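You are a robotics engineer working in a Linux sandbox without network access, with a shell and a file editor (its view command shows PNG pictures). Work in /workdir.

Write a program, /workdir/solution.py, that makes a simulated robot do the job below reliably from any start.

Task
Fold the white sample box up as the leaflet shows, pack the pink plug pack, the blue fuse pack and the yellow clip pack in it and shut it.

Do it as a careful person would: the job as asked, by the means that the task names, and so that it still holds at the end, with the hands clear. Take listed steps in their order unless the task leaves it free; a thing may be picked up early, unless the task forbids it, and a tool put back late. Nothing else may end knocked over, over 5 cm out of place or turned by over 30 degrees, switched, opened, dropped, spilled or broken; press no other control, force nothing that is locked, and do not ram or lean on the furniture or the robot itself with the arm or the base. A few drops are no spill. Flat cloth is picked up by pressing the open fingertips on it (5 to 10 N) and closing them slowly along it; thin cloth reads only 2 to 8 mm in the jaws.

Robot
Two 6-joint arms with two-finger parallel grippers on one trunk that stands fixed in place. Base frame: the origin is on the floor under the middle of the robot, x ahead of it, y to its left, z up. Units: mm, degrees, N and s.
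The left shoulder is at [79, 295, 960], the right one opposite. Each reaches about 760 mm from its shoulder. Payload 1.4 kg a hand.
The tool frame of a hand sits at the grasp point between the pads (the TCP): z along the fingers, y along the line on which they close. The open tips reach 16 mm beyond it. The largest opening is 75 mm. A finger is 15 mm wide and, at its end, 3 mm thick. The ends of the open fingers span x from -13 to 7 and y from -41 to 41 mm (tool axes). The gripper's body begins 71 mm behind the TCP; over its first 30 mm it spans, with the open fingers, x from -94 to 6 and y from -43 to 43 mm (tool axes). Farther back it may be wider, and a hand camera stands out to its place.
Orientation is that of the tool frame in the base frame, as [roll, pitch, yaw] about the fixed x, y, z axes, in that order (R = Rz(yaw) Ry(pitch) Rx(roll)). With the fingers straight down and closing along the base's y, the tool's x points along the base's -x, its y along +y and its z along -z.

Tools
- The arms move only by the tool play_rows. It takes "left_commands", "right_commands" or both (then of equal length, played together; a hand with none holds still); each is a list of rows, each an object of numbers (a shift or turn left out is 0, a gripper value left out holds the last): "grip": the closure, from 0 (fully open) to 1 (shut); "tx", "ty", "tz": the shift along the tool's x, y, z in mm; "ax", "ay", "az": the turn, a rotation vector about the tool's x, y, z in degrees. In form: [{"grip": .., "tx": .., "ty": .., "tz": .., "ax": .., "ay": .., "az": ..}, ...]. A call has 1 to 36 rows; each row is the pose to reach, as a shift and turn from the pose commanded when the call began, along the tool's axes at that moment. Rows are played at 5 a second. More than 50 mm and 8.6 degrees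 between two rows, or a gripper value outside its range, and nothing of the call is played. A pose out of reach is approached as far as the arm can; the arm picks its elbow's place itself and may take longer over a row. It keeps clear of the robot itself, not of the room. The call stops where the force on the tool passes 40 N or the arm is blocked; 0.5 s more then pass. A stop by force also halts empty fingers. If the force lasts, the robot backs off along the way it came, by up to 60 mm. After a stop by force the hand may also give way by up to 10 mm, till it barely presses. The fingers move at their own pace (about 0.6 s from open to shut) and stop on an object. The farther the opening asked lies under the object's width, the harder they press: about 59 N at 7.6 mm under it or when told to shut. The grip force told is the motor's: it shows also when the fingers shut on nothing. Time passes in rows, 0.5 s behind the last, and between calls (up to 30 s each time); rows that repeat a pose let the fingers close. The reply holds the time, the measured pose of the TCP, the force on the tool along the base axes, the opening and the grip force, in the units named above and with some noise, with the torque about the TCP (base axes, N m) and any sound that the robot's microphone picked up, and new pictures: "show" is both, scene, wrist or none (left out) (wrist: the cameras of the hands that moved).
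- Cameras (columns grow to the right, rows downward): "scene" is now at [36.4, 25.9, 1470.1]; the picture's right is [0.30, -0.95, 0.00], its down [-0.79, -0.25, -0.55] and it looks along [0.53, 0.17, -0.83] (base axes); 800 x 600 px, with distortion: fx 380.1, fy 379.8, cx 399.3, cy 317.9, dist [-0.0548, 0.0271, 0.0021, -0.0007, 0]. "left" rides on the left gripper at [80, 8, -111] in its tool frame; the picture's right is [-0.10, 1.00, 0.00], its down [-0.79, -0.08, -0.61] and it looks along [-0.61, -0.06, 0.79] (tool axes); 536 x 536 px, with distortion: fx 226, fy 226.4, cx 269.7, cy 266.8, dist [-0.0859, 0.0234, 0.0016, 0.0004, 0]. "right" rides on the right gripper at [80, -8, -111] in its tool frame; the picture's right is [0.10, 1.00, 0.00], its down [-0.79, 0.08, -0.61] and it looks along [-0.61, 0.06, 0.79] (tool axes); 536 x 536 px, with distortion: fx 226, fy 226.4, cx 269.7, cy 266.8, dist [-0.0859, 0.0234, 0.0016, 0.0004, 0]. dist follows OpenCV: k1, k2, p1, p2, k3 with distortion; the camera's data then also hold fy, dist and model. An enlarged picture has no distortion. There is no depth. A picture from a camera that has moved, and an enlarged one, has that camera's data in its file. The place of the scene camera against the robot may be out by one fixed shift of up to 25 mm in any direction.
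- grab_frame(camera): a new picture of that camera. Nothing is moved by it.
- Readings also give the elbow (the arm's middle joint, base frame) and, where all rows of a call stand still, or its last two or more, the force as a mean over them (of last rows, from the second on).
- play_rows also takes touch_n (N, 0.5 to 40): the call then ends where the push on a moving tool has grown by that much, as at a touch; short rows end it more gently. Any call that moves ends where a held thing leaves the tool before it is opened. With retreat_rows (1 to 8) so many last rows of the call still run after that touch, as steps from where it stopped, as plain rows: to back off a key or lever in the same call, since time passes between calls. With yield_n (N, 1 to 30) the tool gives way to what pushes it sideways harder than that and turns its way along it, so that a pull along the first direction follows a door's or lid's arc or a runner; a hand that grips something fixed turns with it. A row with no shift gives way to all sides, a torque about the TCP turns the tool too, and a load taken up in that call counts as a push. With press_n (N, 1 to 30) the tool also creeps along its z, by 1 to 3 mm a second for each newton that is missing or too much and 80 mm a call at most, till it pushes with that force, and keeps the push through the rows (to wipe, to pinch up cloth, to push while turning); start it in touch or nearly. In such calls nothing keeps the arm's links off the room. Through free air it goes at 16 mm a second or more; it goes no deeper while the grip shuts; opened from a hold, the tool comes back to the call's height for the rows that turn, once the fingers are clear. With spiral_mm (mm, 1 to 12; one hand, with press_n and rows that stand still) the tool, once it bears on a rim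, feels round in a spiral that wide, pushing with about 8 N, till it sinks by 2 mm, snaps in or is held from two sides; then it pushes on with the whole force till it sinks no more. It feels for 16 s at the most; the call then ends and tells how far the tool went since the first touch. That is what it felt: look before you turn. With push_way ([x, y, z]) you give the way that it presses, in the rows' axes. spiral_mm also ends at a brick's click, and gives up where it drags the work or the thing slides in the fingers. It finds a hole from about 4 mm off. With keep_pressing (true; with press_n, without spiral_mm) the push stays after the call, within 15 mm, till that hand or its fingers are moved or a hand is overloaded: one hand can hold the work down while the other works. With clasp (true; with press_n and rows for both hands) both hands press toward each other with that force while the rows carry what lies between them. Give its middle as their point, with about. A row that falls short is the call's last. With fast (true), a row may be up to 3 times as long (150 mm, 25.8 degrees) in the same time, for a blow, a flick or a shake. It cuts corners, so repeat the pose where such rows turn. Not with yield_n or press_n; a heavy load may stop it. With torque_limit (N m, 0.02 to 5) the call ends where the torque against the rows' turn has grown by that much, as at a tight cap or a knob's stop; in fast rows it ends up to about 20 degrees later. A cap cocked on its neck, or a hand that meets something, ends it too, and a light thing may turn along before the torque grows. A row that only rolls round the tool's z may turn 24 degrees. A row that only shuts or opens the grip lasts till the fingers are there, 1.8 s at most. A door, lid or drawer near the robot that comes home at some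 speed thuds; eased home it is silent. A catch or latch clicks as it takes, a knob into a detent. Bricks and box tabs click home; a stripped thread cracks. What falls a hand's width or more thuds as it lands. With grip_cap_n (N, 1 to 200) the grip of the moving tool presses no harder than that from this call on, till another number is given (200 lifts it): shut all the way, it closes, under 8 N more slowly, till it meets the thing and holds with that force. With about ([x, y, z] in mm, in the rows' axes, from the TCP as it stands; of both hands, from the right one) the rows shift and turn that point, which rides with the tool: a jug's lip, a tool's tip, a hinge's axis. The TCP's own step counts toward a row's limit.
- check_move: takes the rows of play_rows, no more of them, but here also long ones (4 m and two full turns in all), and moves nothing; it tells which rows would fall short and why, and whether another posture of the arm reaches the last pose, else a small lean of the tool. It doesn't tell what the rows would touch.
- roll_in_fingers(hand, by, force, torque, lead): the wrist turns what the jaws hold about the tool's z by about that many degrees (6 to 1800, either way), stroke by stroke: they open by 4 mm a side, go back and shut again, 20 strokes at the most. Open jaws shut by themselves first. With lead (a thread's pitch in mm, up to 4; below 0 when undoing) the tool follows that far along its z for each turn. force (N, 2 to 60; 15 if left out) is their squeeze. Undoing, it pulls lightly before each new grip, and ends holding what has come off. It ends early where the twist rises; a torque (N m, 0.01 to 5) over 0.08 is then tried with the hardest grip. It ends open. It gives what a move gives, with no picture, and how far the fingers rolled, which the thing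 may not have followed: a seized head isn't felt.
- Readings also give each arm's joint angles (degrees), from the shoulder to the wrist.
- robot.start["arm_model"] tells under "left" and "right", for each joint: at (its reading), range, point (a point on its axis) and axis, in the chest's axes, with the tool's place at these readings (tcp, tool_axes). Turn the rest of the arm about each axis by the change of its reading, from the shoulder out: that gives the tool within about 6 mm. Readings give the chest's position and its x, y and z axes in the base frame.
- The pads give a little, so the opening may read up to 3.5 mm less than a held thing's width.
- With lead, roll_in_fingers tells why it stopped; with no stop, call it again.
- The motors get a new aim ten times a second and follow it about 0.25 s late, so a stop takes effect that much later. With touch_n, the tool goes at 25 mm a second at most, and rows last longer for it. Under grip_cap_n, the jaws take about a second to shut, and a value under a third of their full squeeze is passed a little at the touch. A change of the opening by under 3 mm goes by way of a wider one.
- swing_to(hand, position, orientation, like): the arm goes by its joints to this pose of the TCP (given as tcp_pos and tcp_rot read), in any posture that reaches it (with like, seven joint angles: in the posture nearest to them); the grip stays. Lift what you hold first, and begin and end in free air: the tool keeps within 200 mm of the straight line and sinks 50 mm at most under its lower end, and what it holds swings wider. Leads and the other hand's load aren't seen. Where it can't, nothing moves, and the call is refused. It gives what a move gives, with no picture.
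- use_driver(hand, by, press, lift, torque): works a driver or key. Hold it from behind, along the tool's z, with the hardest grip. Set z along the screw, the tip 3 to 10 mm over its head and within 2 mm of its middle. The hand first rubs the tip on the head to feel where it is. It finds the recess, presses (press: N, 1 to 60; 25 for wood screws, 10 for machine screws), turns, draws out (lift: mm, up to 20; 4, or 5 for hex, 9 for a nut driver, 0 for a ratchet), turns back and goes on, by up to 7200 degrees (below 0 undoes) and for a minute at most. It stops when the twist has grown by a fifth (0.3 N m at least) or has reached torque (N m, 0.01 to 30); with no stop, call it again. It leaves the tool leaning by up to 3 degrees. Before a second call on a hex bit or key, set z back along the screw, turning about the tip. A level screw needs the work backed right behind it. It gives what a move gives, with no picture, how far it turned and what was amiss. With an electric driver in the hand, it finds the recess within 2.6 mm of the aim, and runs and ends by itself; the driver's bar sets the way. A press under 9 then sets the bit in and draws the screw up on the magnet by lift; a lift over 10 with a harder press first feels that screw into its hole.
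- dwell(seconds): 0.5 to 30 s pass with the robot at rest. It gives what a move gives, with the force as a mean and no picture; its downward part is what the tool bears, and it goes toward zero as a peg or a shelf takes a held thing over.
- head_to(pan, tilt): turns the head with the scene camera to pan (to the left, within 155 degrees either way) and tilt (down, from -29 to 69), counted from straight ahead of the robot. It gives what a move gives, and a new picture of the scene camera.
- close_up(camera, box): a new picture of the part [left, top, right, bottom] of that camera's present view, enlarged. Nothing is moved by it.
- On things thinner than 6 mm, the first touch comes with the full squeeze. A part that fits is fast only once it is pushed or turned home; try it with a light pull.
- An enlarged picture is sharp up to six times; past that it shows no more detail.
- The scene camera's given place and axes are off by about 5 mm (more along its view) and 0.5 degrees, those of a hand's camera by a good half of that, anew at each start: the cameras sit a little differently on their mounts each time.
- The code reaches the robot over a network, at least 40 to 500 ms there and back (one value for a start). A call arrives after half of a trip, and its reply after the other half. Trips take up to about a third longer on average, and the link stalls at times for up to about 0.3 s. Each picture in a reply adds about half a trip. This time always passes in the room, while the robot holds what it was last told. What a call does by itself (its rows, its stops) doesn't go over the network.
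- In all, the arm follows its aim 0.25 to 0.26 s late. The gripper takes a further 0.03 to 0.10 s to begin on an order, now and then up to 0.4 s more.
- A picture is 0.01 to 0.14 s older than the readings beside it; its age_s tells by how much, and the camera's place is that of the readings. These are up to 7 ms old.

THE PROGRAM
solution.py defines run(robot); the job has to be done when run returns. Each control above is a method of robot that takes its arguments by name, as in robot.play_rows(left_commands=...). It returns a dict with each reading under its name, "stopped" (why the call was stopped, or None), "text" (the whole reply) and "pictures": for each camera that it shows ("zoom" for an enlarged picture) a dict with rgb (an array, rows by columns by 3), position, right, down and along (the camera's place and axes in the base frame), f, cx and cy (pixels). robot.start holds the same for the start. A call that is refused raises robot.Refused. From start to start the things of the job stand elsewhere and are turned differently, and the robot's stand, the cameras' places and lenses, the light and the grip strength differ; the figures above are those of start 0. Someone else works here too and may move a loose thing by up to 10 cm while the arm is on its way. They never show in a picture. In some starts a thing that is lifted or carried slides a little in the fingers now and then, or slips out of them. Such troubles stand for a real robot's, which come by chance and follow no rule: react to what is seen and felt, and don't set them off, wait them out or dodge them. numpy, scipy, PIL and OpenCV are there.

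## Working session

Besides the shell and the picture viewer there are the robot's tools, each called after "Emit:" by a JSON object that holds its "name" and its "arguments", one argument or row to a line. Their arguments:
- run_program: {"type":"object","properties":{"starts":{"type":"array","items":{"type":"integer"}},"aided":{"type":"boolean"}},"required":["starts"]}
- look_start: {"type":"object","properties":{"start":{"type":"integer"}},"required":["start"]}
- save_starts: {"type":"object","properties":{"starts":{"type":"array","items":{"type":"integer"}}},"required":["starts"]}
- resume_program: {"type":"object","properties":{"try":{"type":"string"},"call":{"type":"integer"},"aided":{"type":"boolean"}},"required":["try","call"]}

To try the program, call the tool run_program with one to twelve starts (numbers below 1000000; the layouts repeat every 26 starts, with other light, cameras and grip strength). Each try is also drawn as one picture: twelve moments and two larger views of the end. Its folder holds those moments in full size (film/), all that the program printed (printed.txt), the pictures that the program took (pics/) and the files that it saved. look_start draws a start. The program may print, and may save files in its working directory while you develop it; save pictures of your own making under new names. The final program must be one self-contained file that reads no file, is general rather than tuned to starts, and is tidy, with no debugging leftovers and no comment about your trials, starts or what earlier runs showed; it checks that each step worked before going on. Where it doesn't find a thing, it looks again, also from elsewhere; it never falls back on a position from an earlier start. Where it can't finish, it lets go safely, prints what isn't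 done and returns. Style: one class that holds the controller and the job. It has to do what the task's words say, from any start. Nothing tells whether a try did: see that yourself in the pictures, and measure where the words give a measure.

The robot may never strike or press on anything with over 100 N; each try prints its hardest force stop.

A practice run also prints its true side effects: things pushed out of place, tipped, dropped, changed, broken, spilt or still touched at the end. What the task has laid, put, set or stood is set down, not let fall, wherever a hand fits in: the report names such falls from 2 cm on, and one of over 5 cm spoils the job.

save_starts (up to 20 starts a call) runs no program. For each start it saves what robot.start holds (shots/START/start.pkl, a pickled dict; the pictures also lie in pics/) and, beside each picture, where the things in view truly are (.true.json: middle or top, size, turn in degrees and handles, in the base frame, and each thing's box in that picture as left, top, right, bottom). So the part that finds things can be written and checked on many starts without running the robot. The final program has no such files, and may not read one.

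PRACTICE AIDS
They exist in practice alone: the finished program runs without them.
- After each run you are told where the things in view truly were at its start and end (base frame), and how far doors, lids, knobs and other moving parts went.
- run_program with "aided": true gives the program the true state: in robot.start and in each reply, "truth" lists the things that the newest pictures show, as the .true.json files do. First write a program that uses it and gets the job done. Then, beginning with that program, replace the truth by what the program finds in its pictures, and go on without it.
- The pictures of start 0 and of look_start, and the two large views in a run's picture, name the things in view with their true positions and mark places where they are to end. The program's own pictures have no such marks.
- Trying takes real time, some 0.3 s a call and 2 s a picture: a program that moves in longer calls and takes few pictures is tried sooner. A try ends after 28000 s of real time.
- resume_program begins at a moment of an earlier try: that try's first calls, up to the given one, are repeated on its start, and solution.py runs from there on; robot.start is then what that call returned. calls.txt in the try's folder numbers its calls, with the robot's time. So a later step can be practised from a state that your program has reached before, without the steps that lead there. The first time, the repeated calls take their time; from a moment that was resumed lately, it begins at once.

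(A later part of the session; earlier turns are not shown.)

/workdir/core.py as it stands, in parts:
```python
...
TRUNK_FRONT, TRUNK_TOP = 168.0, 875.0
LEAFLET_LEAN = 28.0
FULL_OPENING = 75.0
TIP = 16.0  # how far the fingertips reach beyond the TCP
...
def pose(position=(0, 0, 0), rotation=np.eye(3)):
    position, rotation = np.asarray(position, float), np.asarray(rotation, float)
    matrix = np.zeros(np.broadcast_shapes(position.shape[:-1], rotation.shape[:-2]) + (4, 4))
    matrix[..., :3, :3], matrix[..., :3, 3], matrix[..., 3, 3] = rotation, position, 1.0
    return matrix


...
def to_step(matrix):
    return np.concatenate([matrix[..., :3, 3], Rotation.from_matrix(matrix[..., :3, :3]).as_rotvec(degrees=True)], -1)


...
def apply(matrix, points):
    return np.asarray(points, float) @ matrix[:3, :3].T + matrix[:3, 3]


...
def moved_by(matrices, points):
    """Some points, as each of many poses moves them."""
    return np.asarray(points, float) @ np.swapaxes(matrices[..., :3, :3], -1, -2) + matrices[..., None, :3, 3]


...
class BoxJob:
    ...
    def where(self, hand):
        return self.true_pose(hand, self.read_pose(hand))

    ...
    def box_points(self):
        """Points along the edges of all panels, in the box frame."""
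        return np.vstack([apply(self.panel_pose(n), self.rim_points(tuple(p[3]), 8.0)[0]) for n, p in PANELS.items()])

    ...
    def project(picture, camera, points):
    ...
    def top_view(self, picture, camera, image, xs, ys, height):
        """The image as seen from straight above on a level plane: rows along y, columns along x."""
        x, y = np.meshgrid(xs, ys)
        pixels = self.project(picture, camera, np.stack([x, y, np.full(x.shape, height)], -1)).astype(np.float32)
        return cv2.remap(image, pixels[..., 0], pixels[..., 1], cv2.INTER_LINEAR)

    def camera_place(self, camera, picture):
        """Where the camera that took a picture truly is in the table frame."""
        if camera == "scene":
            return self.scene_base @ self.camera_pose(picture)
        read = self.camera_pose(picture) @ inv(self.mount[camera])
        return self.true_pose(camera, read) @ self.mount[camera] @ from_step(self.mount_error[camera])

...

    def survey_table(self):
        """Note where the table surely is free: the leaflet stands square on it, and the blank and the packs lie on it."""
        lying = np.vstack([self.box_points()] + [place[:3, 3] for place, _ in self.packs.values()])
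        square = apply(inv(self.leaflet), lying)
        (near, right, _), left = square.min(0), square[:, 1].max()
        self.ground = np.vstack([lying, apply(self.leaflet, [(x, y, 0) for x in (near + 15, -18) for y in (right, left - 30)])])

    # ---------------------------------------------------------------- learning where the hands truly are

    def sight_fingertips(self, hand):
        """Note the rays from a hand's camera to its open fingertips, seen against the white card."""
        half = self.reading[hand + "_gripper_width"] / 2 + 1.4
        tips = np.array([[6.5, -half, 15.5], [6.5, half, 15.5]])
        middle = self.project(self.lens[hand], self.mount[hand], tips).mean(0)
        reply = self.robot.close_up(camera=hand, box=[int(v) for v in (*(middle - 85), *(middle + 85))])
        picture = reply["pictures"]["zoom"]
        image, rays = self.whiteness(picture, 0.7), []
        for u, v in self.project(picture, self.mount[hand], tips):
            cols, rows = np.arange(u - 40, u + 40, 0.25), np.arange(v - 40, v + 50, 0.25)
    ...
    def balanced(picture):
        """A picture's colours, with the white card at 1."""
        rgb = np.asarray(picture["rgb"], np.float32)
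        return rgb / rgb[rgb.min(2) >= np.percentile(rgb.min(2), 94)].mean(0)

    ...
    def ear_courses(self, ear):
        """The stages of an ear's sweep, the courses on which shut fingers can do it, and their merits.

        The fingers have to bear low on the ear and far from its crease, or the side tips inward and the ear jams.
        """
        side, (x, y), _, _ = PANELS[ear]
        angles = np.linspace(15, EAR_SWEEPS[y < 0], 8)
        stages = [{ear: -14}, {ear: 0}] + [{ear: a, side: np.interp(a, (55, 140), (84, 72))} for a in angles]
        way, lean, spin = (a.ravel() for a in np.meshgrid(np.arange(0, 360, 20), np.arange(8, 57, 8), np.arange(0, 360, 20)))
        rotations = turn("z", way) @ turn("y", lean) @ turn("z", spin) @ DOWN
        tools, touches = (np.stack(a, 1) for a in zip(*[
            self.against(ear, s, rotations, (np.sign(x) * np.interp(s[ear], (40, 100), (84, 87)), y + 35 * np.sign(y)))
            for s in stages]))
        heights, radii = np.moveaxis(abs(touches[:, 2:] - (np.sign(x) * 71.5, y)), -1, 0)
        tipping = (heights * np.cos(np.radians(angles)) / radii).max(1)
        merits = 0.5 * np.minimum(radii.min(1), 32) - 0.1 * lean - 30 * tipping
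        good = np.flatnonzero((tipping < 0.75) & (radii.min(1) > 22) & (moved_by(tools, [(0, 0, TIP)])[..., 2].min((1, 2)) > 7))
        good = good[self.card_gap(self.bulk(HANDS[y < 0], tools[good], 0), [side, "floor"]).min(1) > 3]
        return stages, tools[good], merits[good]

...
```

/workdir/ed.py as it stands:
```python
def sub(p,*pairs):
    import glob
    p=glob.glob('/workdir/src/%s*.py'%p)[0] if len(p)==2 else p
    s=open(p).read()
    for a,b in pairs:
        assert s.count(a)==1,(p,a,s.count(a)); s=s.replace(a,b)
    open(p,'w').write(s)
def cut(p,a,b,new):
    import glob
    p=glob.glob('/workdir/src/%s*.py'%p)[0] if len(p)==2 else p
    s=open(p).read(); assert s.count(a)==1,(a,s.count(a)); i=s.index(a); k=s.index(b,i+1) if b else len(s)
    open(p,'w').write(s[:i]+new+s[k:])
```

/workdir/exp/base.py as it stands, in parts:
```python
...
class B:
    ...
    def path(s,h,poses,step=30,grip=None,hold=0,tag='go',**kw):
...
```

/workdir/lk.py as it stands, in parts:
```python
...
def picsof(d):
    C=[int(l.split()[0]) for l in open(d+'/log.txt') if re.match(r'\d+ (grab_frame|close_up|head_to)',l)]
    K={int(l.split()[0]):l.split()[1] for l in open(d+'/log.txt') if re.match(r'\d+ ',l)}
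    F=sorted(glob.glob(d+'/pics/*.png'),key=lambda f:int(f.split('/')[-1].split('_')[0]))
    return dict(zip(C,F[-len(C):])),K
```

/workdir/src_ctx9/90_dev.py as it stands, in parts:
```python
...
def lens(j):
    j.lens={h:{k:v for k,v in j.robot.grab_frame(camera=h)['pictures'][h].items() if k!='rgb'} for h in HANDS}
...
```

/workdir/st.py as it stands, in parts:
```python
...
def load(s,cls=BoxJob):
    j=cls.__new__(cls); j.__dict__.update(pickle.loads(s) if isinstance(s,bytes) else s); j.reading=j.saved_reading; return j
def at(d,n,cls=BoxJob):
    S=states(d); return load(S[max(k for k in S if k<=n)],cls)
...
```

```bash
cd /workdir; cat src/60_packs.py; cat st.py lk.py
```

```text
    # ---------------------------------------------------------------- the packs

    def patches(self, picture, mixes):
        """The outlines of the patches of a colour in a picture, drawn more and less strictly."""
        strength = (cv2.GaussianBlur(self.balanced(picture), (0, 0), 1.0) @ np.transpose(mixes)).min(2)
        for least in (0.11, 0.18, 0.28):
            mask = cv2.morphologyEx((strength > least).astype(np.uint8), cv2.MORPH_CLOSE, np.ones((3, 3)))
            mask = cv2.morphologyEx(mask, cv2.MORPH_OPEN, np.ones((5, 5)))
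            yield from (cv2.convexHull(o)[:, 0] for o in cv2.findContours(mask, cv2.RETR_LIST, cv2.CHAIN_APPROX_SIMPLE)[0])

    def fit_pack(self, view, outline, size):
        """By how much a pack of some size misses an outline at best, and its place then.

        The lower part of the pack may be hidden by a wall of the box.
        """
        picture, camera = view
        ways = turn("z", np.arange(0, 360, 10))[:, :2, 0].T
        ray = camera[:3, :3] @ [*((outline.min(0) + outline.max(0)) / 2 - (picture["cx"], picture["cy"])), picture["f"]]
        middle = camera[:3, 3] + ray * (size[2] / 2 - camera[2, 3]) / ray[2]
        height = size[2] / 2 + CARD * (outside(PANELS["floor"][3], apply(inv(self.box), middle)) < 0)
        scale = (middle - camera[:3, 3]) @ camera[:3, 2] / picture["f"]
        if not 600 < cv2.contourArea(outline) * scale * abs(scale) < 5000:
            return np.inf, None

        def misfit(guess):
            x, y, yaw, hidden = guess
            corners = np.maximum(CORNERS * size / 2, (-99, -99, min(abs(hidden), size[2]) - size[2] / 2))
            pixels = self.project(picture, camera, corners @ turn("z", yaw).T + (x, y, height))
            return np.r_[((pixels @ ways).max(0) - (outline @ ways).max(0)) * scale, 0.3 * hidden]

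        fit = min((least_squares(misfit, [*middle[:2], yaw, 2], max_nfev=25) for yaw in (10, 70, 130)), key=lambda f: f.cost)
        return np.sqrt((fit.fun ** 2).mean()), pose([*fit.x[:2], height], turn("z", fit.x[2]))

    def spot_pack(self, view, name, within=np.inf, most_miss=2.4):
        """Find a pack in a view, lying flat or on edge within some way of its last place; False if it isn't there."""
        (length, width, depth), mixes = PACKS[name]
        last, fits = self.packs.get(name, [pose()])[0], []
        for outline in self.patches(view[0], mixes):
            for doubt, size in ((0, (length, width, depth)), (0.7, (length, depth, width))):
                miss, place = self.fit_pack(view, outline, np.array(size))
                doubt += miss < np.inf and 0.02 * max(-place[1, 3] - CROWDED_BEYOND - 15, 0)
                if miss + doubt < most_miss and norm((place - last)[:2, 3]) < within:
                    around = pose(rotation=turn("z", 180 * (place[:3, 0] @ last[:3, 0] < 0)))
                    fits.append((miss + doubt, place @ around, np.array(size)))
        if fits:
            self.packs[name] = min(fits, key=lambda f: f[0])[1:]
        return bool(fits)

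    def find_packs(self, names):
        """Look for some packs where they were last or before the box, then all around it, then from elsewhere."""
        around = [(x, y, 0) for x in (-230, 230) for y in (-450, 260)]
        likely = np.vstack([apply(self.packs[n][0], CORNERS * (50, 50, 10)) if n in self.packs else
                            [(x, y, 0) for x in (-200, 200) for y in (-380, -120)] for n in names])
        for most_miss in (2.4, 4.5):
            for points, camera in ((likely, "scene"), (around, "scene"), (likely, "left"), (around, "left")):
                view = self.enlarge(points, camera)
                names = [n for n in names if not self.spot_pack(view, n, most_miss=most_miss)]
                if not names:
                    return
        if set(names) - self.set_down:
            raise Stuck("the %s was not found" % names[0])

    def stowed(self, name):
        place, size = self.packs[name]
        return outside(STOWAGE, apply(inv(self.box) @ place, CORNERS * size / 2)).max() < 0

    def grasp_room(self, hand, name, tools, width):
        """How much room a hand has around a pack, at some poses and over them."""
        bulk = self.bulk(hand, tools, width + 12)
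        others = self.pack_gap(bulk[0], [n for n in PACKS if n != name]) - bulk[1]
        _, y, z = np.moveaxis(apply(self.box, bulk[0]), -1, 0)
        crowd = np.max([y + CROWDED_BEYOND, z - CROWD_HEIGHT, 48 - norm(bulk[0][..., :2] - tools[:, None, :2, 3], axis=-1)], 0)
        return np.min([self.hand_room(hand, tools, width), self.hand_room(hand, pose([0, 0, 55]) @ tools, width),
                       (crowd - bulk[1]).min(-1) + 4, 2 * others.min(-1) + 4, 2 * self.card_gap(bulk, self.raised())], 0)

    def plan_carry(self, name, start, goals):
        """The best way to bring a pack from a place to one of some others: its merit, hand, grasp, width and goal."""
        size = self.packs[name][1]
        spin, lean, tilt = (a.ravel() for a in np.meshgrid((0, 180, 90, 270), range(-24, 43, 6), (0, -7, 7)))
        rotations, widths = turn("z", spin) @ turn("x", tilt) @ turn("y", -lean) @ DOWN, np.where(spin % 180, size[0], size[1])
        lowest = (rotations[:, 2] @ [(7, -6), (0, 0), (7, 7)]).min(1)
        grasps = placed(np.outer(4 - size[2] / 2 - lowest + 0.4 * abs(tilt), (0, 0, 1)), rotations, (-2, 0, TIP - 7))
        costs = 0.08 * abs(lean) + 0.5 * abs(tilt) + 0.3 * (widths - size[1])
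        plans, goals = [], np.concatenate([goals, goals @ pose(rotation=turn("z", 180))])
        for hand in HANDS:
            picks = self.grasp_room(hand, name, start @ grasps, size[1])
            picks[spin % 180 > 0] = self.grasp_room(hand, name, start @ grasps[spin % 180 > 0], size[0])
            for k in np.argsort(costs - np.minimum(picks, 14)):
                if not plans or min(picks[k], 14) - costs[k] > plans[-1][0]:
                    merits = np.minimum(self.grasp_room(hand, name, goals @ grasps[k], widths[k]), min(picks[k], 14)) - costs[k]
                    if not plans or merits.max() > plans[-1][0]:
                        plans.append((merits.max(), hand, grasps[k], widths[k], goals[merits.argmax()]))
        return plans[-1]

    def berth(self, name, mirror):
        x, y, yaw = BERTHS[name]
        return pose([x * mirror[0], y * mirror[1], CARD + self.packs[name][1][2] / 2], turn("z", yaw))[None]

    def stowing_trouble(self, mirror):
        """How hard it would be to bring the packs to their berths, mirrored so."""
        packs, trouble = dict(self.packs), 0
        for name in PACKS:
            merit, *_, goal = self.plan_carry(name, inv(self.box) @ packs[name][0], self.berth(name, mirror))
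            self.packs[name], trouble = (self.box @ goal, packs[name][1]), trouble + np.exp(-merit / 6)
        self.packs = packs
        return trouble

    def plan_stow(self, name, mirror):
        """The way to carry a pack to its berth or, if no hand can, to a free spot before the box."""
        (place, size), berth = self.packs[name], self.berth(name, mirror)
        start, others = inv(self.box) @ place, [n for n in PACKS if n != name]
        plans = [self.plan_carry(name, start, berth)]
        for x, y, yaw in product((-70, 0, 70), (-125, -160), range(0, 180, 30)) if plans[0][0] < -7 else ():
            spot = pose([x, y, size[2] / 2], turn("z", yaw))
            if outside(self.ground, apply(self.box, spot[:3, 3])) < -15 and self.pack_gap(spot[:3, 3], others) > 42:
                merit, *plan = self.plan_carry(name, start, spot[None])
                plans.append((min(merit, self.plan_carry(name, spot, berth)[0]) - 3, *plan))
        return max(plans, key=lambda p: p[0])[1:]

    def take_pack(self, name, hand, grasp, width):
        """Look at a pack from close by, and grip it."""
        def tool(back):
            return inv(self.box) @ self.packs[name][0] @ grasp @ pose([0, 0, -back])

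        size = self.packs[name][1]
        self.travel(hand, tool(55), FULL_OPENING, 4)
        if not (self.spot_pack(self.hand_view(hand), name, 14) or self.setbacks) or any(size != self.packs[name][1]):
            raise Astray("the %s is not where it was" % name)
        inside = outside(PANELS["floor"][3], tool(0)[:3, 3]) < 0
        self.push(hand, [tool(55), tool(24)], 15.0, min(width + (11 if inside else 18), FULL_OPENING))
        self.settle(hand, 1.5)
        self.set_down.discard(name)
        self.push(hand, [tool(0)], 8.0)
        self.push(hand, [], opening=0, rest=5, grip_cap_n=25)
        if not -6 < self.reading[hand + "_gripper_width"] - width < 4:
            raise Astray("the %s was missed" % name)

    @staticmethod
    def lifted(places):
        """Places of a pack as it is carried: low over the table, and just over the box's walls."""
        heights = np.interp(outside(PANELS["floor"][3], places[..., :3, 3]), (55, 85), (56, 28))
        return pose(np.multiply.outer(heights, (0, 0, 1))) @ places

    def convey(self, hand, grasp, start, goal):
        """Carry a pack from one place to above another, turning it the way that the wrist allows."""
        shares, yaw = np.linspace(0, 1, 13), to_step(inv(start) @ goal)[5]
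        middles = start[:3, 3] + np.outer(shares, (goal - start)[:3, 3])
        ways = [self.lifted(pose(middles, turn("z", shares * a) @ start[:3, :3])) @ grasp
                for a in (yaw, yaw - np.copysign(360, yaw))]
        self.push(hand, max(ways, key=lambda w: self.reach_room(hand, w).min()), 20.0)

    def put_down(self, hand, grasp, width, goal):
        """Lower a pack till it bears, and let go of it."""
        for place in (self.lifted(goal), pose([0, 0, 24]) @ goal):
            self.push(hand, [place @ grasp], 12.0)
            self.settle(hand, 2)
        self.push(hand, [pose([0, 0, 6]) @ goal @ grasp, self.pushing(hand, goal @ grasp, [0, 0, -2])], 7.0)
        if self.reading[hand + "_gripper_width"] < width - 8:
            raise Astray("a pack has slipped out of the hand")
        tool = inv(self.box) @ self.where(hand)
        self.push(hand, [tool], rest=1)
        self.push(hand, [tool] * 4 + [pose([0, 0, 55]) @ tool], 14.0, min(width + 9, FULL_OPENING))

    def carry(self, name, hand, grasp, width, goal):
        """Bring a pack to a goal; if the box isn't where it was by then, bring it back."""
        self.take_pack(name, hand, grasp, width)
        start = inv(self.box) @ self.packs[name][0]
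        try:
            self.convey(hand, grasp, start, goal)
            shift, score = self.fit_box(self.hand_view(hand), 6, spans=(4, 3, 2, 1.5))
            if score < 0.35 and not self.setbacks:
                self.convey(hand, grasp, goal, start)
                goal = start
            elif score > 0.5 and apart(goal, shift @ goal) > 4:
                self.box = self.box @ shift
            self.put_down(hand, grasp, width, goal)
        except (Astray, self.robot.Refused):
            if self.reading[hand + "_gripper_width"] > self.opening[hand] + 8:
                self.move(hand, [pose([0, 0, 4 - self.tip(hand)[2]]) @ inv(self.box) @ self.where(hand)], 8.0)
            raise
        self.packs[name] = self.box @ goal, self.packs[name][1]
        self.set_down.add(name)

    def stow(self, name, mirror):
        def done():
            self.find_packs([n for n in PACKS if n == name or not self.stowed(n)])
            return name in self.set_down and self.stowed(name)

        self.repeat(lambda: self.carry(name, *self.plan_stow(name, mirror)), [], done, 6, None)
        if not self.stowed(name):
            raise Stuck("the %s could not be packed" % name)

    def pack_box(self):
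        self.make_room("lid")
        self.find_packs(list(PACKS))
        mirror = min(product((1, -1), repeat=2), key=self.stowing_trouble)
        for name in PACKS:
            self.stow(name, mirror)

import glob
open('/workdir/core.py','w').write(''.join(open(p).read() for p in sorted(glob.glob('/workdir/src/[0-8]*.py'))))
from core import *
import pickle,re,json,time,sys
np.set_printoptions(precision=1,suppress=True,linewidth=200)
def short(n): return ''.join(w[0] for w in n.split()).upper() if ' ' in n else n
def states(d):
    g=open(d+'/states.pkl','rb'); o={}
    try:
        while True:
            k,s=pickle.load(g); o[k]=s
    except (EOFError,pickle.UnpicklingError): return o
def load(s,cls=BoxJob):
    j=cls.__new__(cls); j.__dict__.update(pickle.loads(s) if isinstance(s,bytes) else s); j.reading=j.saved_reading; return j
def at(d,n,cls=BoxJob):
    S=states(d); return load(S[max(k for k in S if k<=n)],cls)
def pic(d,n):
    C=[int(l.split()[0]) for l in open(d+'/log.txt') if re.match(r'\d+ (grab_frame|close_up|head_to)',l)]; F=sorted(glob.glob(d+'/pics/*.png'),key=lambda f:int(f.split('/')[-1].split('_')[0]))
    f=F[-len(C):][C.index(n)]; p=json.load(open(f[:-3]+'json')); p['rgb']=cv2.imread(f)[...,::-1]; return p,f.split('_')[-1][:-4]
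def draw(j,view,f=None,span=1.5):
    im=np.ascontiguousarray(view[0]['rgb'][...,::-1]); P=j.box_edges(view,span)[0]
    for u in j.project(view[0],view[1],apply(j.box,P.mean(1))): cv2.circle(im,(int(u[0]*16),int(u[1]*16)),20,(0,0,255),-1,cv2.LINE_AA,4)
    if f: cv2.imwrite(f,im)
    return im
from st import *
def looks(d):
    g=open(d+'/looks.pkl','rb'); o=[]
    try:
        while True: o.append(pickle.load(g))
    except (EOFError,pickle.UnpicklingError): return o
def picsof(d):
    C=[int(l.split()[0]) for l in open(d+'/log.txt') if re.match(r'\d+ (grab_frame|close_up|head_to)',l)]
    K={int(l.split()[0]):l.split()[1] for l in open(d+'/log.txt') if re.match(r'\d+ ',l)}
    F=sorted(glob.glob(d+'/pics/*.png'),key=lambda f:int(f.split('/')[-1].split('_')[0]))
    return dict(zip(C,F[-len(C):])),K
```

```bash
cd /workdir; cat > /tmp/g.py <<'E'
import sys; sys.path.insert(0,'/workdir')
from lk import *
ims=[]
for s,n in ((3,145),(9,174),(12,160),(10,178),(5,163),(2,100)):
    d=f'runs/073_start{s}'; j=at(d,n)
    G=apply(j.table,j.ground); 
    print(s,'ground min x',G[:,0].min(),'leaflet yaw',to_step(j.table@j.leaflet)[5],'box',(j.table@j.box)[:2,3],'table',to_step(j.table)[[0,1,2,5]], {k[:4]:apply(j.table,v[0][:3,3])[:2] for k,v in j.packs.items()})
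    P,K=picsof(d); f=P[min(P)]; p=json.load(open(f[:-3]+'json')); im=cv2.imread(f)
    H=cv2.convexHull(np.float32(j.ground[:,:2]))[:,0]; H=np.c_[H,np.zeros(len(H))]
    u=j.project(j.lens['scene'],j.camera_place('scene',j.lens['scene']),H)
    im=cv2.resize(im,None,fx=2,fy=2,interpolation=cv2.INTER_CUBIC); cv2.polylines(im,[np.int32(u*2)],True,(0,0,255),1)
    c=np.int32(u.mean(0)*2); ims.append(im[c[1]-200:c[1]+200,c[0]-320:c[0]+320])
cv2.imwrite('pics/m.jpg',np.vstack([np.hstack(ims[k:k+2]) for k in (0,2,4)]))
E
python3 /tmp/g.py
```

```text
3 ground min x 273.4115925653109 leaflet yaw -10.272558086108454 box [474.7 106.8] table [487.2 109.4 742.4  19.7] {'pink': array([ 453.8, -149.9]), 'blue': array([373. , -92.5]), 'yell': array([ 552.4, -111. ])}
9 ground min x 310.0132715623489 leaflet yaw -10.433541277320684 box [510.2 141.9] table [538.3 152.5 751.1  25.6] {'pink': array([487.3, -46.1]), 'blue': array([ 531.8, -128.5]), 'yell': array([595.4, -63.3])}
12 ground min x 341.65046495289846 leaflet yaw -9.97524204183918 box [485.1 142.3] table [508.9 142.8 742.6   0.5] {'pink': array([422.2, -15.2]), 'blue': array([496.6, -81.2]), 'yell': array([ 426.6, -127.2])}
10 ground min x 229.8652385880666 leaflet yaw -8.172125955143734 box [320.1 107.8] table [363.2 131.4 752.2  -6.7] {'pink': array([ 335.6, -102.7]), 'blue': array([ 407.7, -100. ]), 'yell': array([472.2, -71.1])}
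5 ground min x 200.91280116070655 leaflet yaw -10.779939354439561 box [354.9 170. ] table [408.3 177.1 740.   11.7] {'pink': array([363.9, -59.7]), 'blue': array([ 443.9, -139.6]), 'yell': array([477.4, -69.3])}
2 ground min x 262.1191141458112 leaflet yaw -8.499741078671653 box [437.   39.2] table [434.6  37.9 750.    9.5] {'pink': array([ 340.2, -152.8]), 'blue': array([ 423.9, -175.8]), 'yell': array([ 497.1, -192.6])}
```

View /workdir/pics/m.jpg

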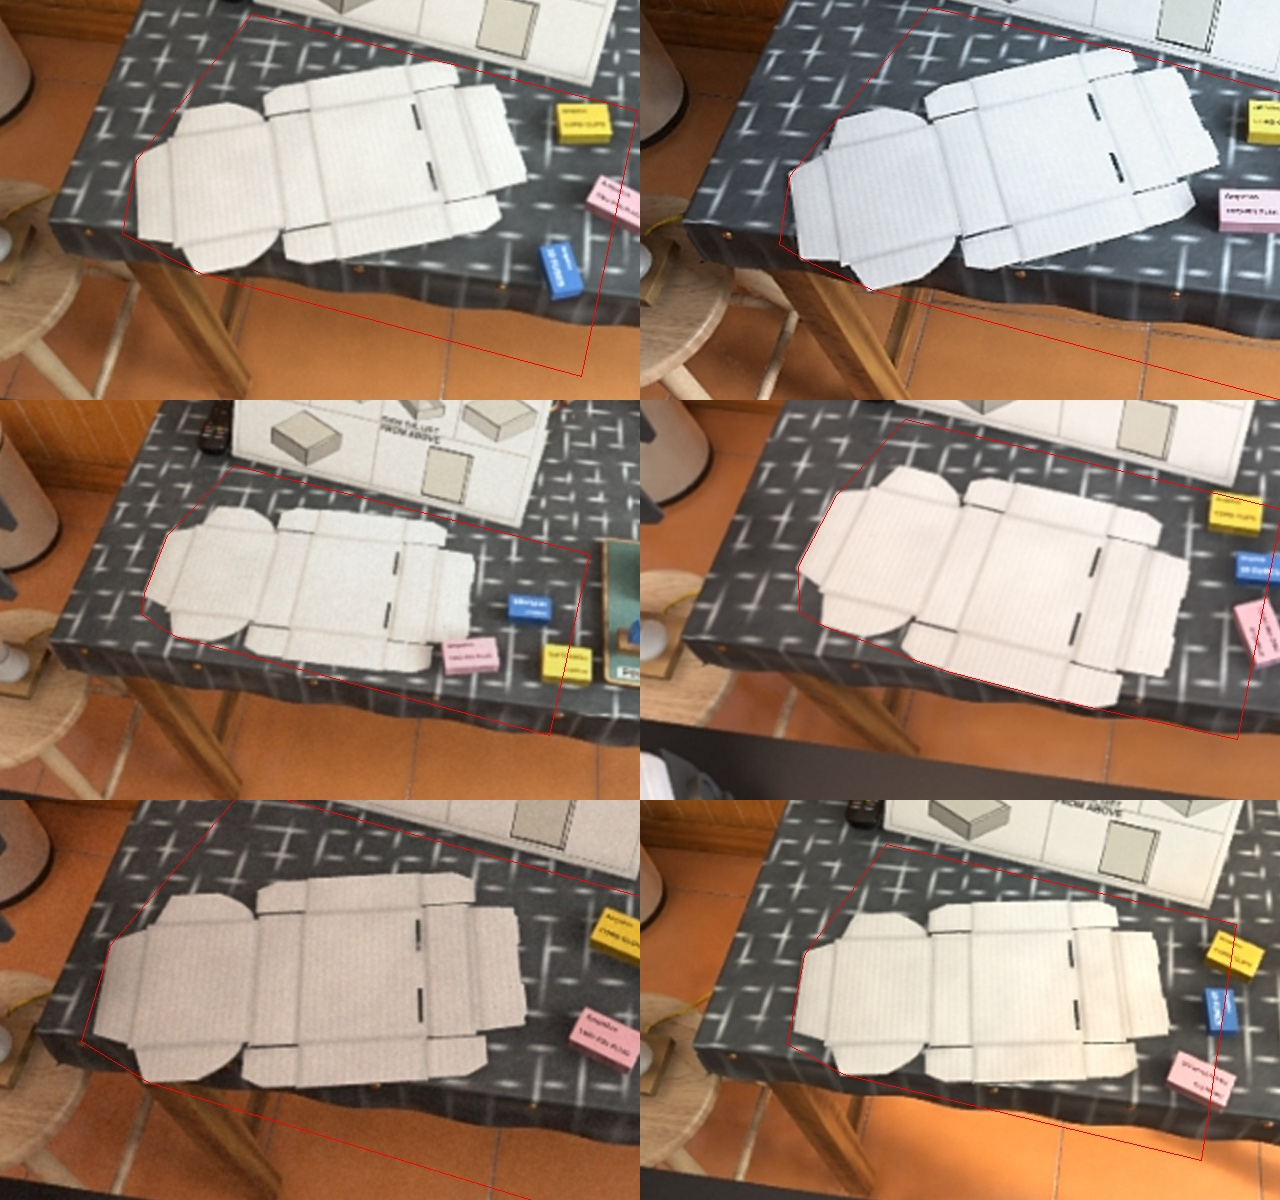

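```bash
cd /workdir; cat dry.py; echo ----; cat pl.py; echo ---; cat build.py; nproc; ls runs | tail -30 | tr '\n' ' '; ls shots
```

```text
# dry run of the dev build against a mock robot: catches crashes and row limits
import os,sys,pickle,base64,numpy as np,time
sys.path.insert(0,'/workdir')
import solution as S
from solution import *
start=pickle.load(open('/workdir/shots/7/start.pkl','rb'))
os.makedirs('/tmp/dry',exist_ok=True); os.chdir('/tmp/dry')
class Mock:
    Refused=EOFError; block=0
    def __init__(s):
        s.start=start; st=pickle.loads(base64.b64decode(STATE)) if STATE else None
        s.r=dict(st['saved_reading'] if st else start); s.t=0
        s.cmd=dict(st['command']) if st else {h:pose(start[h+'_tcp_pos'],Rotation.from_euler('xyz',start[h+'_tcp_rot'],degrees=True).as_matrix()) for h in HANDS}
    def out(s,**k):
        for h in HANDS:
            s.r[h+'_tcp_pos']=s.cmd[h][:3,3].tolist(); s.r[h+'_tcp_rot']=Rotation.from_matrix(s.cmd[h][:3,:3]).as_euler('xyz',degrees=True).tolist()
        tr=[dict(name='white sample box '+n,now=45.,centre=[458,42,751],yaw=-5) for n in TN]
        return dict(s.r,text='',stopped=None,truth=tr,clock=round(s.t,1),**k)
    def play_rows(s,**k):
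        for h in HANDS:
            rows=k.get(h+'_commands')
            if not rows: continue
            assert 1<=len(rows)<=36; last=np.eye(4); s.t+=len(rows)/5+.7
            for r in rows:
                P=from_step([r[a] for a in ('tx','ty','tz','ax','ay','az')]); d=to_step(inv(last)@P); last=P
                assert norm(d[:3])<50 and norm(d[3:])<8.6 and 0<=r['grip']<=1,(d,r)
            s.cmd[h]=s.cmd[h]@last; s.r[h+'_gripper_width']=max(s.block,75*(1-r['grip']))
        return s.out()
    def swing_to(s,hand,position,orientation,**k):
        s.cmd[hand]=pose(position,Rotation.from_euler('xyz',orientation,degrees=True).as_matrix()); return s.out()
    def dwell(s,seconds): assert .5<=seconds<=30; s.t+=seconds; return s.out()
    def grab_frame(s,camera): return s.out(pictures={camera:dict(start['pictures'][camera])})
    def head_to(s,**k): return s.grab_frame('scene')
    def close_up(s,camera,box): return s.out(pictures={'zoom':dict(start['pictures'][camera])})
S.DRY=True
t=time.time(); S.run(Mock()); print('dry ok %.0fs'%(time.time()-t))
if len(sys.argv)>1: os.system("grep '^#' log.txt | grep -E '%s' | cut -c1-170"%sys.argv[1])
----
import glob
open('/workdir/core.py','w').write(''.join(open(p).read() for p in sorted(glob.glob('/workdir/src/[0-8]*.py'))))
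from rect import *
import json,time,sys
np.set_printoptions(precision=0,suppress=True,linewidth=200)
def full(s,cls=BoxJob):
    j=job(s,cls); T={}; j.find_leaflet()
    for f in glob.glob(f'shots/{s}/pics/*.true.json'):
        d=json.load(open(f)); d=d if isinstance(d,list) else d.get('things',d); T.update({t['name']:t for t in d})
    j.packs={n:(inv(j.table)@pose(t['centre'],turn('z',t['yaw'])),np.array(t['size'])) for n,t in T.items() if n.endswith(' pack')}
    j.survey_table(); return j
if __name__=='__main__':
  for s in range(13):
    j=full(s); o=[]; j.angle['near side']=88; t=time.time()
    def need(*st):
        r=j.step_room(st[0],pose()[None])[0]
        if r<=0:
            S=j.best_shift(st); j.box=j.box@S; o.append('%s %.0f>%s %.0f'%(st[0],r,to_step(j.box)[[0,1,5]],j.step_room(st[0],pose()[None])[0]))
    need('far side','front','rim'); j.angle['far side']=88; need('front','rim')
    for n in PANELS:
        if 'ear' in n: j.angle[n]=90
    need('rim','front'); j.angle.update(front=90,rim=90,inner=90)
    need('near wing','flap','far wing'); j.angle['near wing']=90; need('far wing','flap'); j.angle['far wing']=90; need('flap')
    print(s,' | '.join(o),'%.0fs'%(time.time()-t)); print('     ',[(n[0],*map(int,to_step(p[0])[[0,1,5]]),*[int(norm((apply(j.table,p[0][:3,3])-j.shoulder[h])[:2])) for h in HANDS]) for n,p in j.packs.items()])
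---
import sys,glob,base64
parts=sorted(glob.glob('src/[0-8]*.py'))
src=''.join(open(p).read() for p in parts)
if len(sys.argv)>1:
    src+='\n'+open('src/90_dev.py').read()
    src+='\nSTATE=%r\n'%(base64.b64encode(open(sys.argv[2],'rb').read()).decode() if len(sys.argv)>2 else None)
    import time; src+='BUILT=%d; LIMIT=62\n'%time.time()
    src+=open(sys.argv[1]).read()
    src+='''
_run=run
def run(robot):
    try: _run(robot)
    except Stuck as e: print('STUCK',e)
'''
else: src=src.rstrip()+'\n\n\ndef run(robot):\n    BoxJob(robot).run()\n'
compile(src,'solution.py','exec')
open('solution.py','w').write(src)
open('core.py','w').write(''.join(open(p).read() for p in parts))
2
071_start0 071_start1 071_start10 071_start3 071_start5 071_start7 072_start0 072_start1 072_start10 072_start11 072_start12 072_start3 072_start4 072_start5 072_start6 072_start7 072_start8 072_start9 073_start0 073_start1 073_start10 073_start12 073_start2 073_start3 073_start4 073_start5 073_start6 073_start7 073_start8 073_start9 0
1
10
11
12
2
3
4
5
6
7
8
9
```

```bash
cd /workdir; cat > /tmp/g.py <<'E'
import sys; sys.path.insert(0,'/workdir')
from lk import *
TB={0:(509,208,510),1:(523,91,510),2:(438,37,460),3:(494,110,510),4:(448,196,460),5:(423,189,460),6:(481,126,510),7:(458,43,460),8:(410,37,410),9:(549,150,560),10:(374,131,410),12:(499,137,510)}
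ims=[]
for s in TB:
    d=f'runs/073_start{s}'; j=at(d,30)
    P,K=picsof(d); f=P[min(P)]; im=cv2.imread(f)
    off=np.array(TB[s][:2])-j.table[:2,3]
    cam=pose([*off,-j.table[2,3]])@j.table@j.camera_place('scene',j.lens['scene'])
    xs=np.arange(-260,60,1.)+TB[s][2]; ys=np.arange(-300,330,1.)+TB[s][1]
    v=j.top_view(j.lens['scene'],cam,im,xs,ys,0)
    m=np.median(v.astype(float),0)
    for x in (-200,-150,-100): v[::3,x+260]=(0,0,255)
    if s in(0,1,7,8,9,10): ims.append(v)
cv2.imwrite('pics/m.jpg',np.hstack(ims)[:,:])
E
python3 /tmp/g.py
```

```text
(no output)
```

View /workdir/pics/m.jpg

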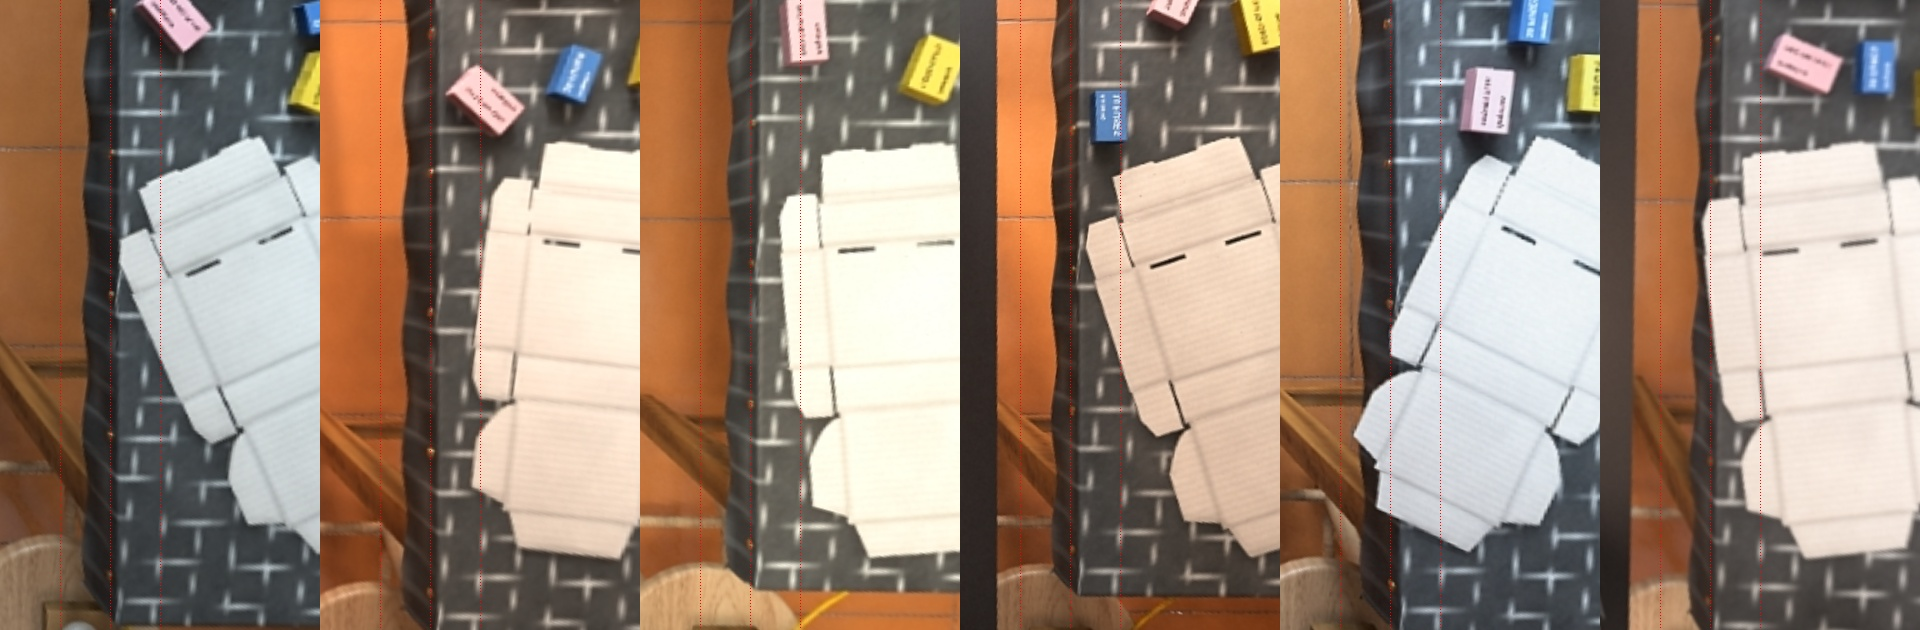

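```bash
cd /workdir; cp -r src src_ctx11; cat > /tmp/e.py <<'E'
import sys; sys.path.insert(0,'/workdir')
from ed import *
cut('20','    def survey_table(self):','    # ---------------------------------------------------------------- learning where',
'''    def survey_table(self):
        """Note where the table surely is free: around the blank and the packs, from its near edge to the leaflet.

        The edge lies above the line where, toward the robot, the table's colour gives way to that of the floor.
        """
        picture, (x, y, z) = self.lens["scene"], self.table[:3, 3]
        xs, camera = np.arange(x, max(x - 330, TRUNK_FRONT + 50), -2.0), self.table @ self.camera_place("scene", picture)
        view = self.top_view(picture, camera, self.balanced(picture), xs, np.arange(y - 420, y + 200, 4.0), z - TABLE_SIDE)
        colours = np.nanmedian(np.where(view.min(2, keepdims=True) < 0.75, view, np.nan), 0)
        unlike = norm(colours - np.median(colours[:30], 0), axis=1) * (xs < x - 70)
        edge = xs[np.argmax(unlike > unlike.max() / 2)]
        lying = apply(self.table, np.vstack([self.box_points()] + [place[:3, 3] for place, _ in self.packs.values()]))
        right, left = lying[:, 1].min(), lying[:, 1].max()
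        foot = apply(self.table @ self.leaflet, [(-18, end - y, 0) for end in (right, left - 30)])
        ground = np.vstack([lying, foot, (edge, right, z), (edge, left, z)])
        self.ground = apply(inv(self.table), np.maximum(ground, (edge, -np.inf, -np.inf)))

''')
sub('00',("LEAFLET_LEAN = 28.0","LEAFLET_LEAN, TABLE_SIDE = 28.0, 80.0"))
sub('45',("""        heights, radii = np.moveaxis""","""        tools[..., 2, 3] += np.maximum(7.5 - moved_by(tools, [(0, 0, TIP)])[..., 0, 2], 0)
        heights, radii = np.moveaxis"""),(" & (moved_by(tools, [(0, 0, TIP)])[..., 2].min((1, 2)) > 7))",")"))
E
python3 /tmp/e.py; cat > /tmp/g.py <<'E'
import sys; sys.path.insert(0,'/workdir')
from lk import *
TB={0:(509,208,510),1:(523,91,510),2:(438,37,460),3:(494,110,510),4:(448,196,460),5:(423,189,460),6:(481,126,510),7:(458,43,460),8:(410,37,410),9:(549,150,560),10:(374,131,410),12:(499,137,510),11:(0,0,0)}
ims=[]
for d in sorted(glob.glob('runs/07[23]_*')):
    s=int(d.split('start')[1]); j=at(d,20)
    P,K=picsof(d); f=P[min(P)]; im=cv2.imread(f); j.lens['scene']['rgb']=im[...,::-1]
    j.survey_table(); G=apply(j.table,j.ground); off=np.array(TB[s][:2])-j.table[:2,3]
    print(d[5:],'%.0f'%(G[:,0].min()+off[0]-TB[s][2]+142),end=' | ')
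    H=cv2.convexHull(np.float32(j.ground[:,:2]))[:,0]; H=np.c_[H,np.zeros(len(H))]
    u=j.project(j.lens['scene'],j.camera_place('scene',j.lens['scene']),H)
    cv2.polylines(im,[np.int32(u)],True,(0,0,255),1); c=np.int32(u.mean(0))
    if '073' in d: ims.append(im[c[1]-100:c[1]+100,c[0]-200:c[0]+200])
cv2.imwrite('pics/m.jpg',np.vstack([np.hstack(ims[k:k+3]) for k in (0,3,6,9)]))
E
python3 /tmp/g.py
```

```text
072_start0 35 | 072_start1 35 | 072_start10 28 | 072_start11 6 | 072_start12 55 | 072_start3 30 | 072_start4 32 | 072_start5 29 | 072_start6 33 | 072_start7 30 | 072_start8 -2 | 072_start9 37 | 073_start0 35 | 073_start1 35 | 073_start10 28 | 073_start12 53 | 073_start2 -2 | 073_start3 30 | 073_start4 32 | 073_start5 29 | 073_start6 33 | 073_start7 30 | 073_start8 -2 | 073_start9 37 | 
```

View /workdir/pics/m.jpg

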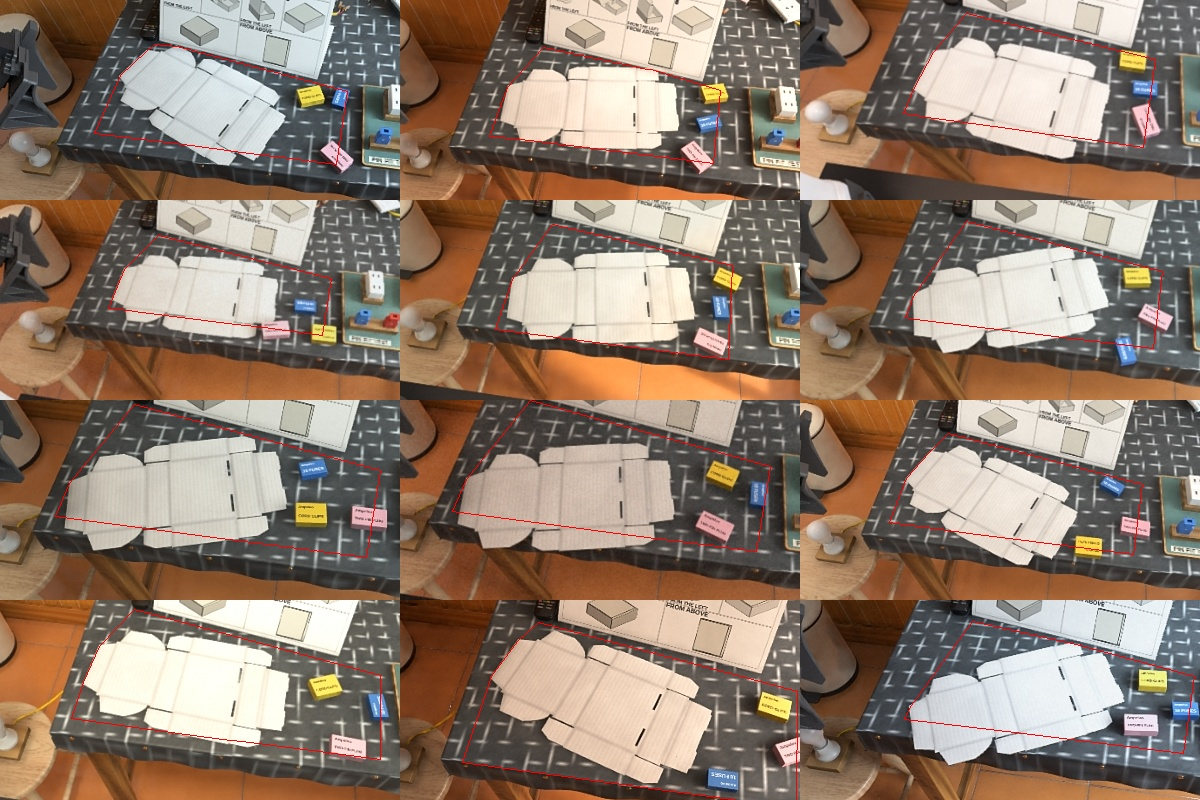

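```bash
cd /workdir; cat > /tmp/g2.py <<'E'
import sys; sys.path.insert(0,'/workdir')
from lk import *
for s in (7,12,2):
    d=f'runs/073_start{s}'; self=j=at(d,20)
    P,K=picsof(d); f=P[min(P)]; im=cv2.imread(f); j.lens['scene']['rgb']=im[...,::-1]
    picture, (x, y, z) = self.lens["scene"], self.table[:3, 3]
    xs, camera = np.arange(x, max(x - 330, TRUNK_FRONT + 50), -2.0), self.table @ self.camera_place("scene", picture)
    view = self.top_view(picture, camera, self.balanced(picture), xs, np.arange(y - 420, y + 200, 4.0), z - TABLE_SIDE)
    colours = np.nanmedian(np.where(view.min(2, keepdims=True) < 0.75, view, np.nan), 0)
    print(s,camera[:3,3],[(int(a),*[int(100*v) for v in c]) for a,c in zip(xs[::6],colours[::6])])
E
python3 /tmp/g2.py
```

```text
7 [  27.6   14.5 1462.1] [(463, 39, 38, 35), (451, 39, 37, 35), (439, 39, 38, 35), (427, 40, 39, 36), (415, 40, 38, 35), (403, 40, 38, 35), (391, 40, 39, 36), (379, 41, 39, 36), (367, 40, 39, 35), (355, 31, 30, 27), (343, 26, 24, 22), (331, 26, 24, 22), (319, 52, 30, 15), (307, 56, 30, 14), (295, 60, 34, 16), (283, 66, 37, 18), (271, 70, 41, 20), (259, 74, 43, 22), (247, 75, 45, 23), (235, 75, 45, 23), (223, 74, 44, 23)]
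12 [  29.    12.3 1462.4] [(508, 45, 38, 27), (496, 49, 61, 45), (484, 66, 64, 49), (472, 64, 63, 36), (460, 67, 56, 39), (448, 41, 39, 38), (436, 42, 43, 42), (424, 39, 39, 39), (412, 29, 26, 25), (400, 26, 21, 20), (388, 26, 21, 20), (376, 51, 33, 21), (364, 66, 38, 20), (352, 67, 39, 20), (340, 68, 40, 21), (328, 70, 41, 22), (316, 73, 43, 23), (304, 75, 45, 24), (292, 78, 47, 25), (280, 81, 49, 26), (268, 82, 50, 28), (256, 83, 51, 29), (244, 83, 52, 30), (232, 83, 52, 30), (220, 84, 53, 31)]
2 [  24.8    6.3 1460.5] [(434, 39, 37, 36), (422, 39, 38, 37), (410, 40, 39, 38), (398, 41, 41, 39), (386, 42, 42, 40), (374, 41, 41, 41), (362, 41, 41, 41), (350, 42, 41, 41), (338, 26, 22, 19), (326, 26, 21, 18), (314, 67, 43, 28), (302, 101, 61, 32), (290, 101, 62, 33), (278, 100, 61, 33), (266, 101, 63, 34), (254, 103, 64, 37), (242, 104, 65, 39), (230, 102, 65, 39), (218, 95, 61, 37)]
```

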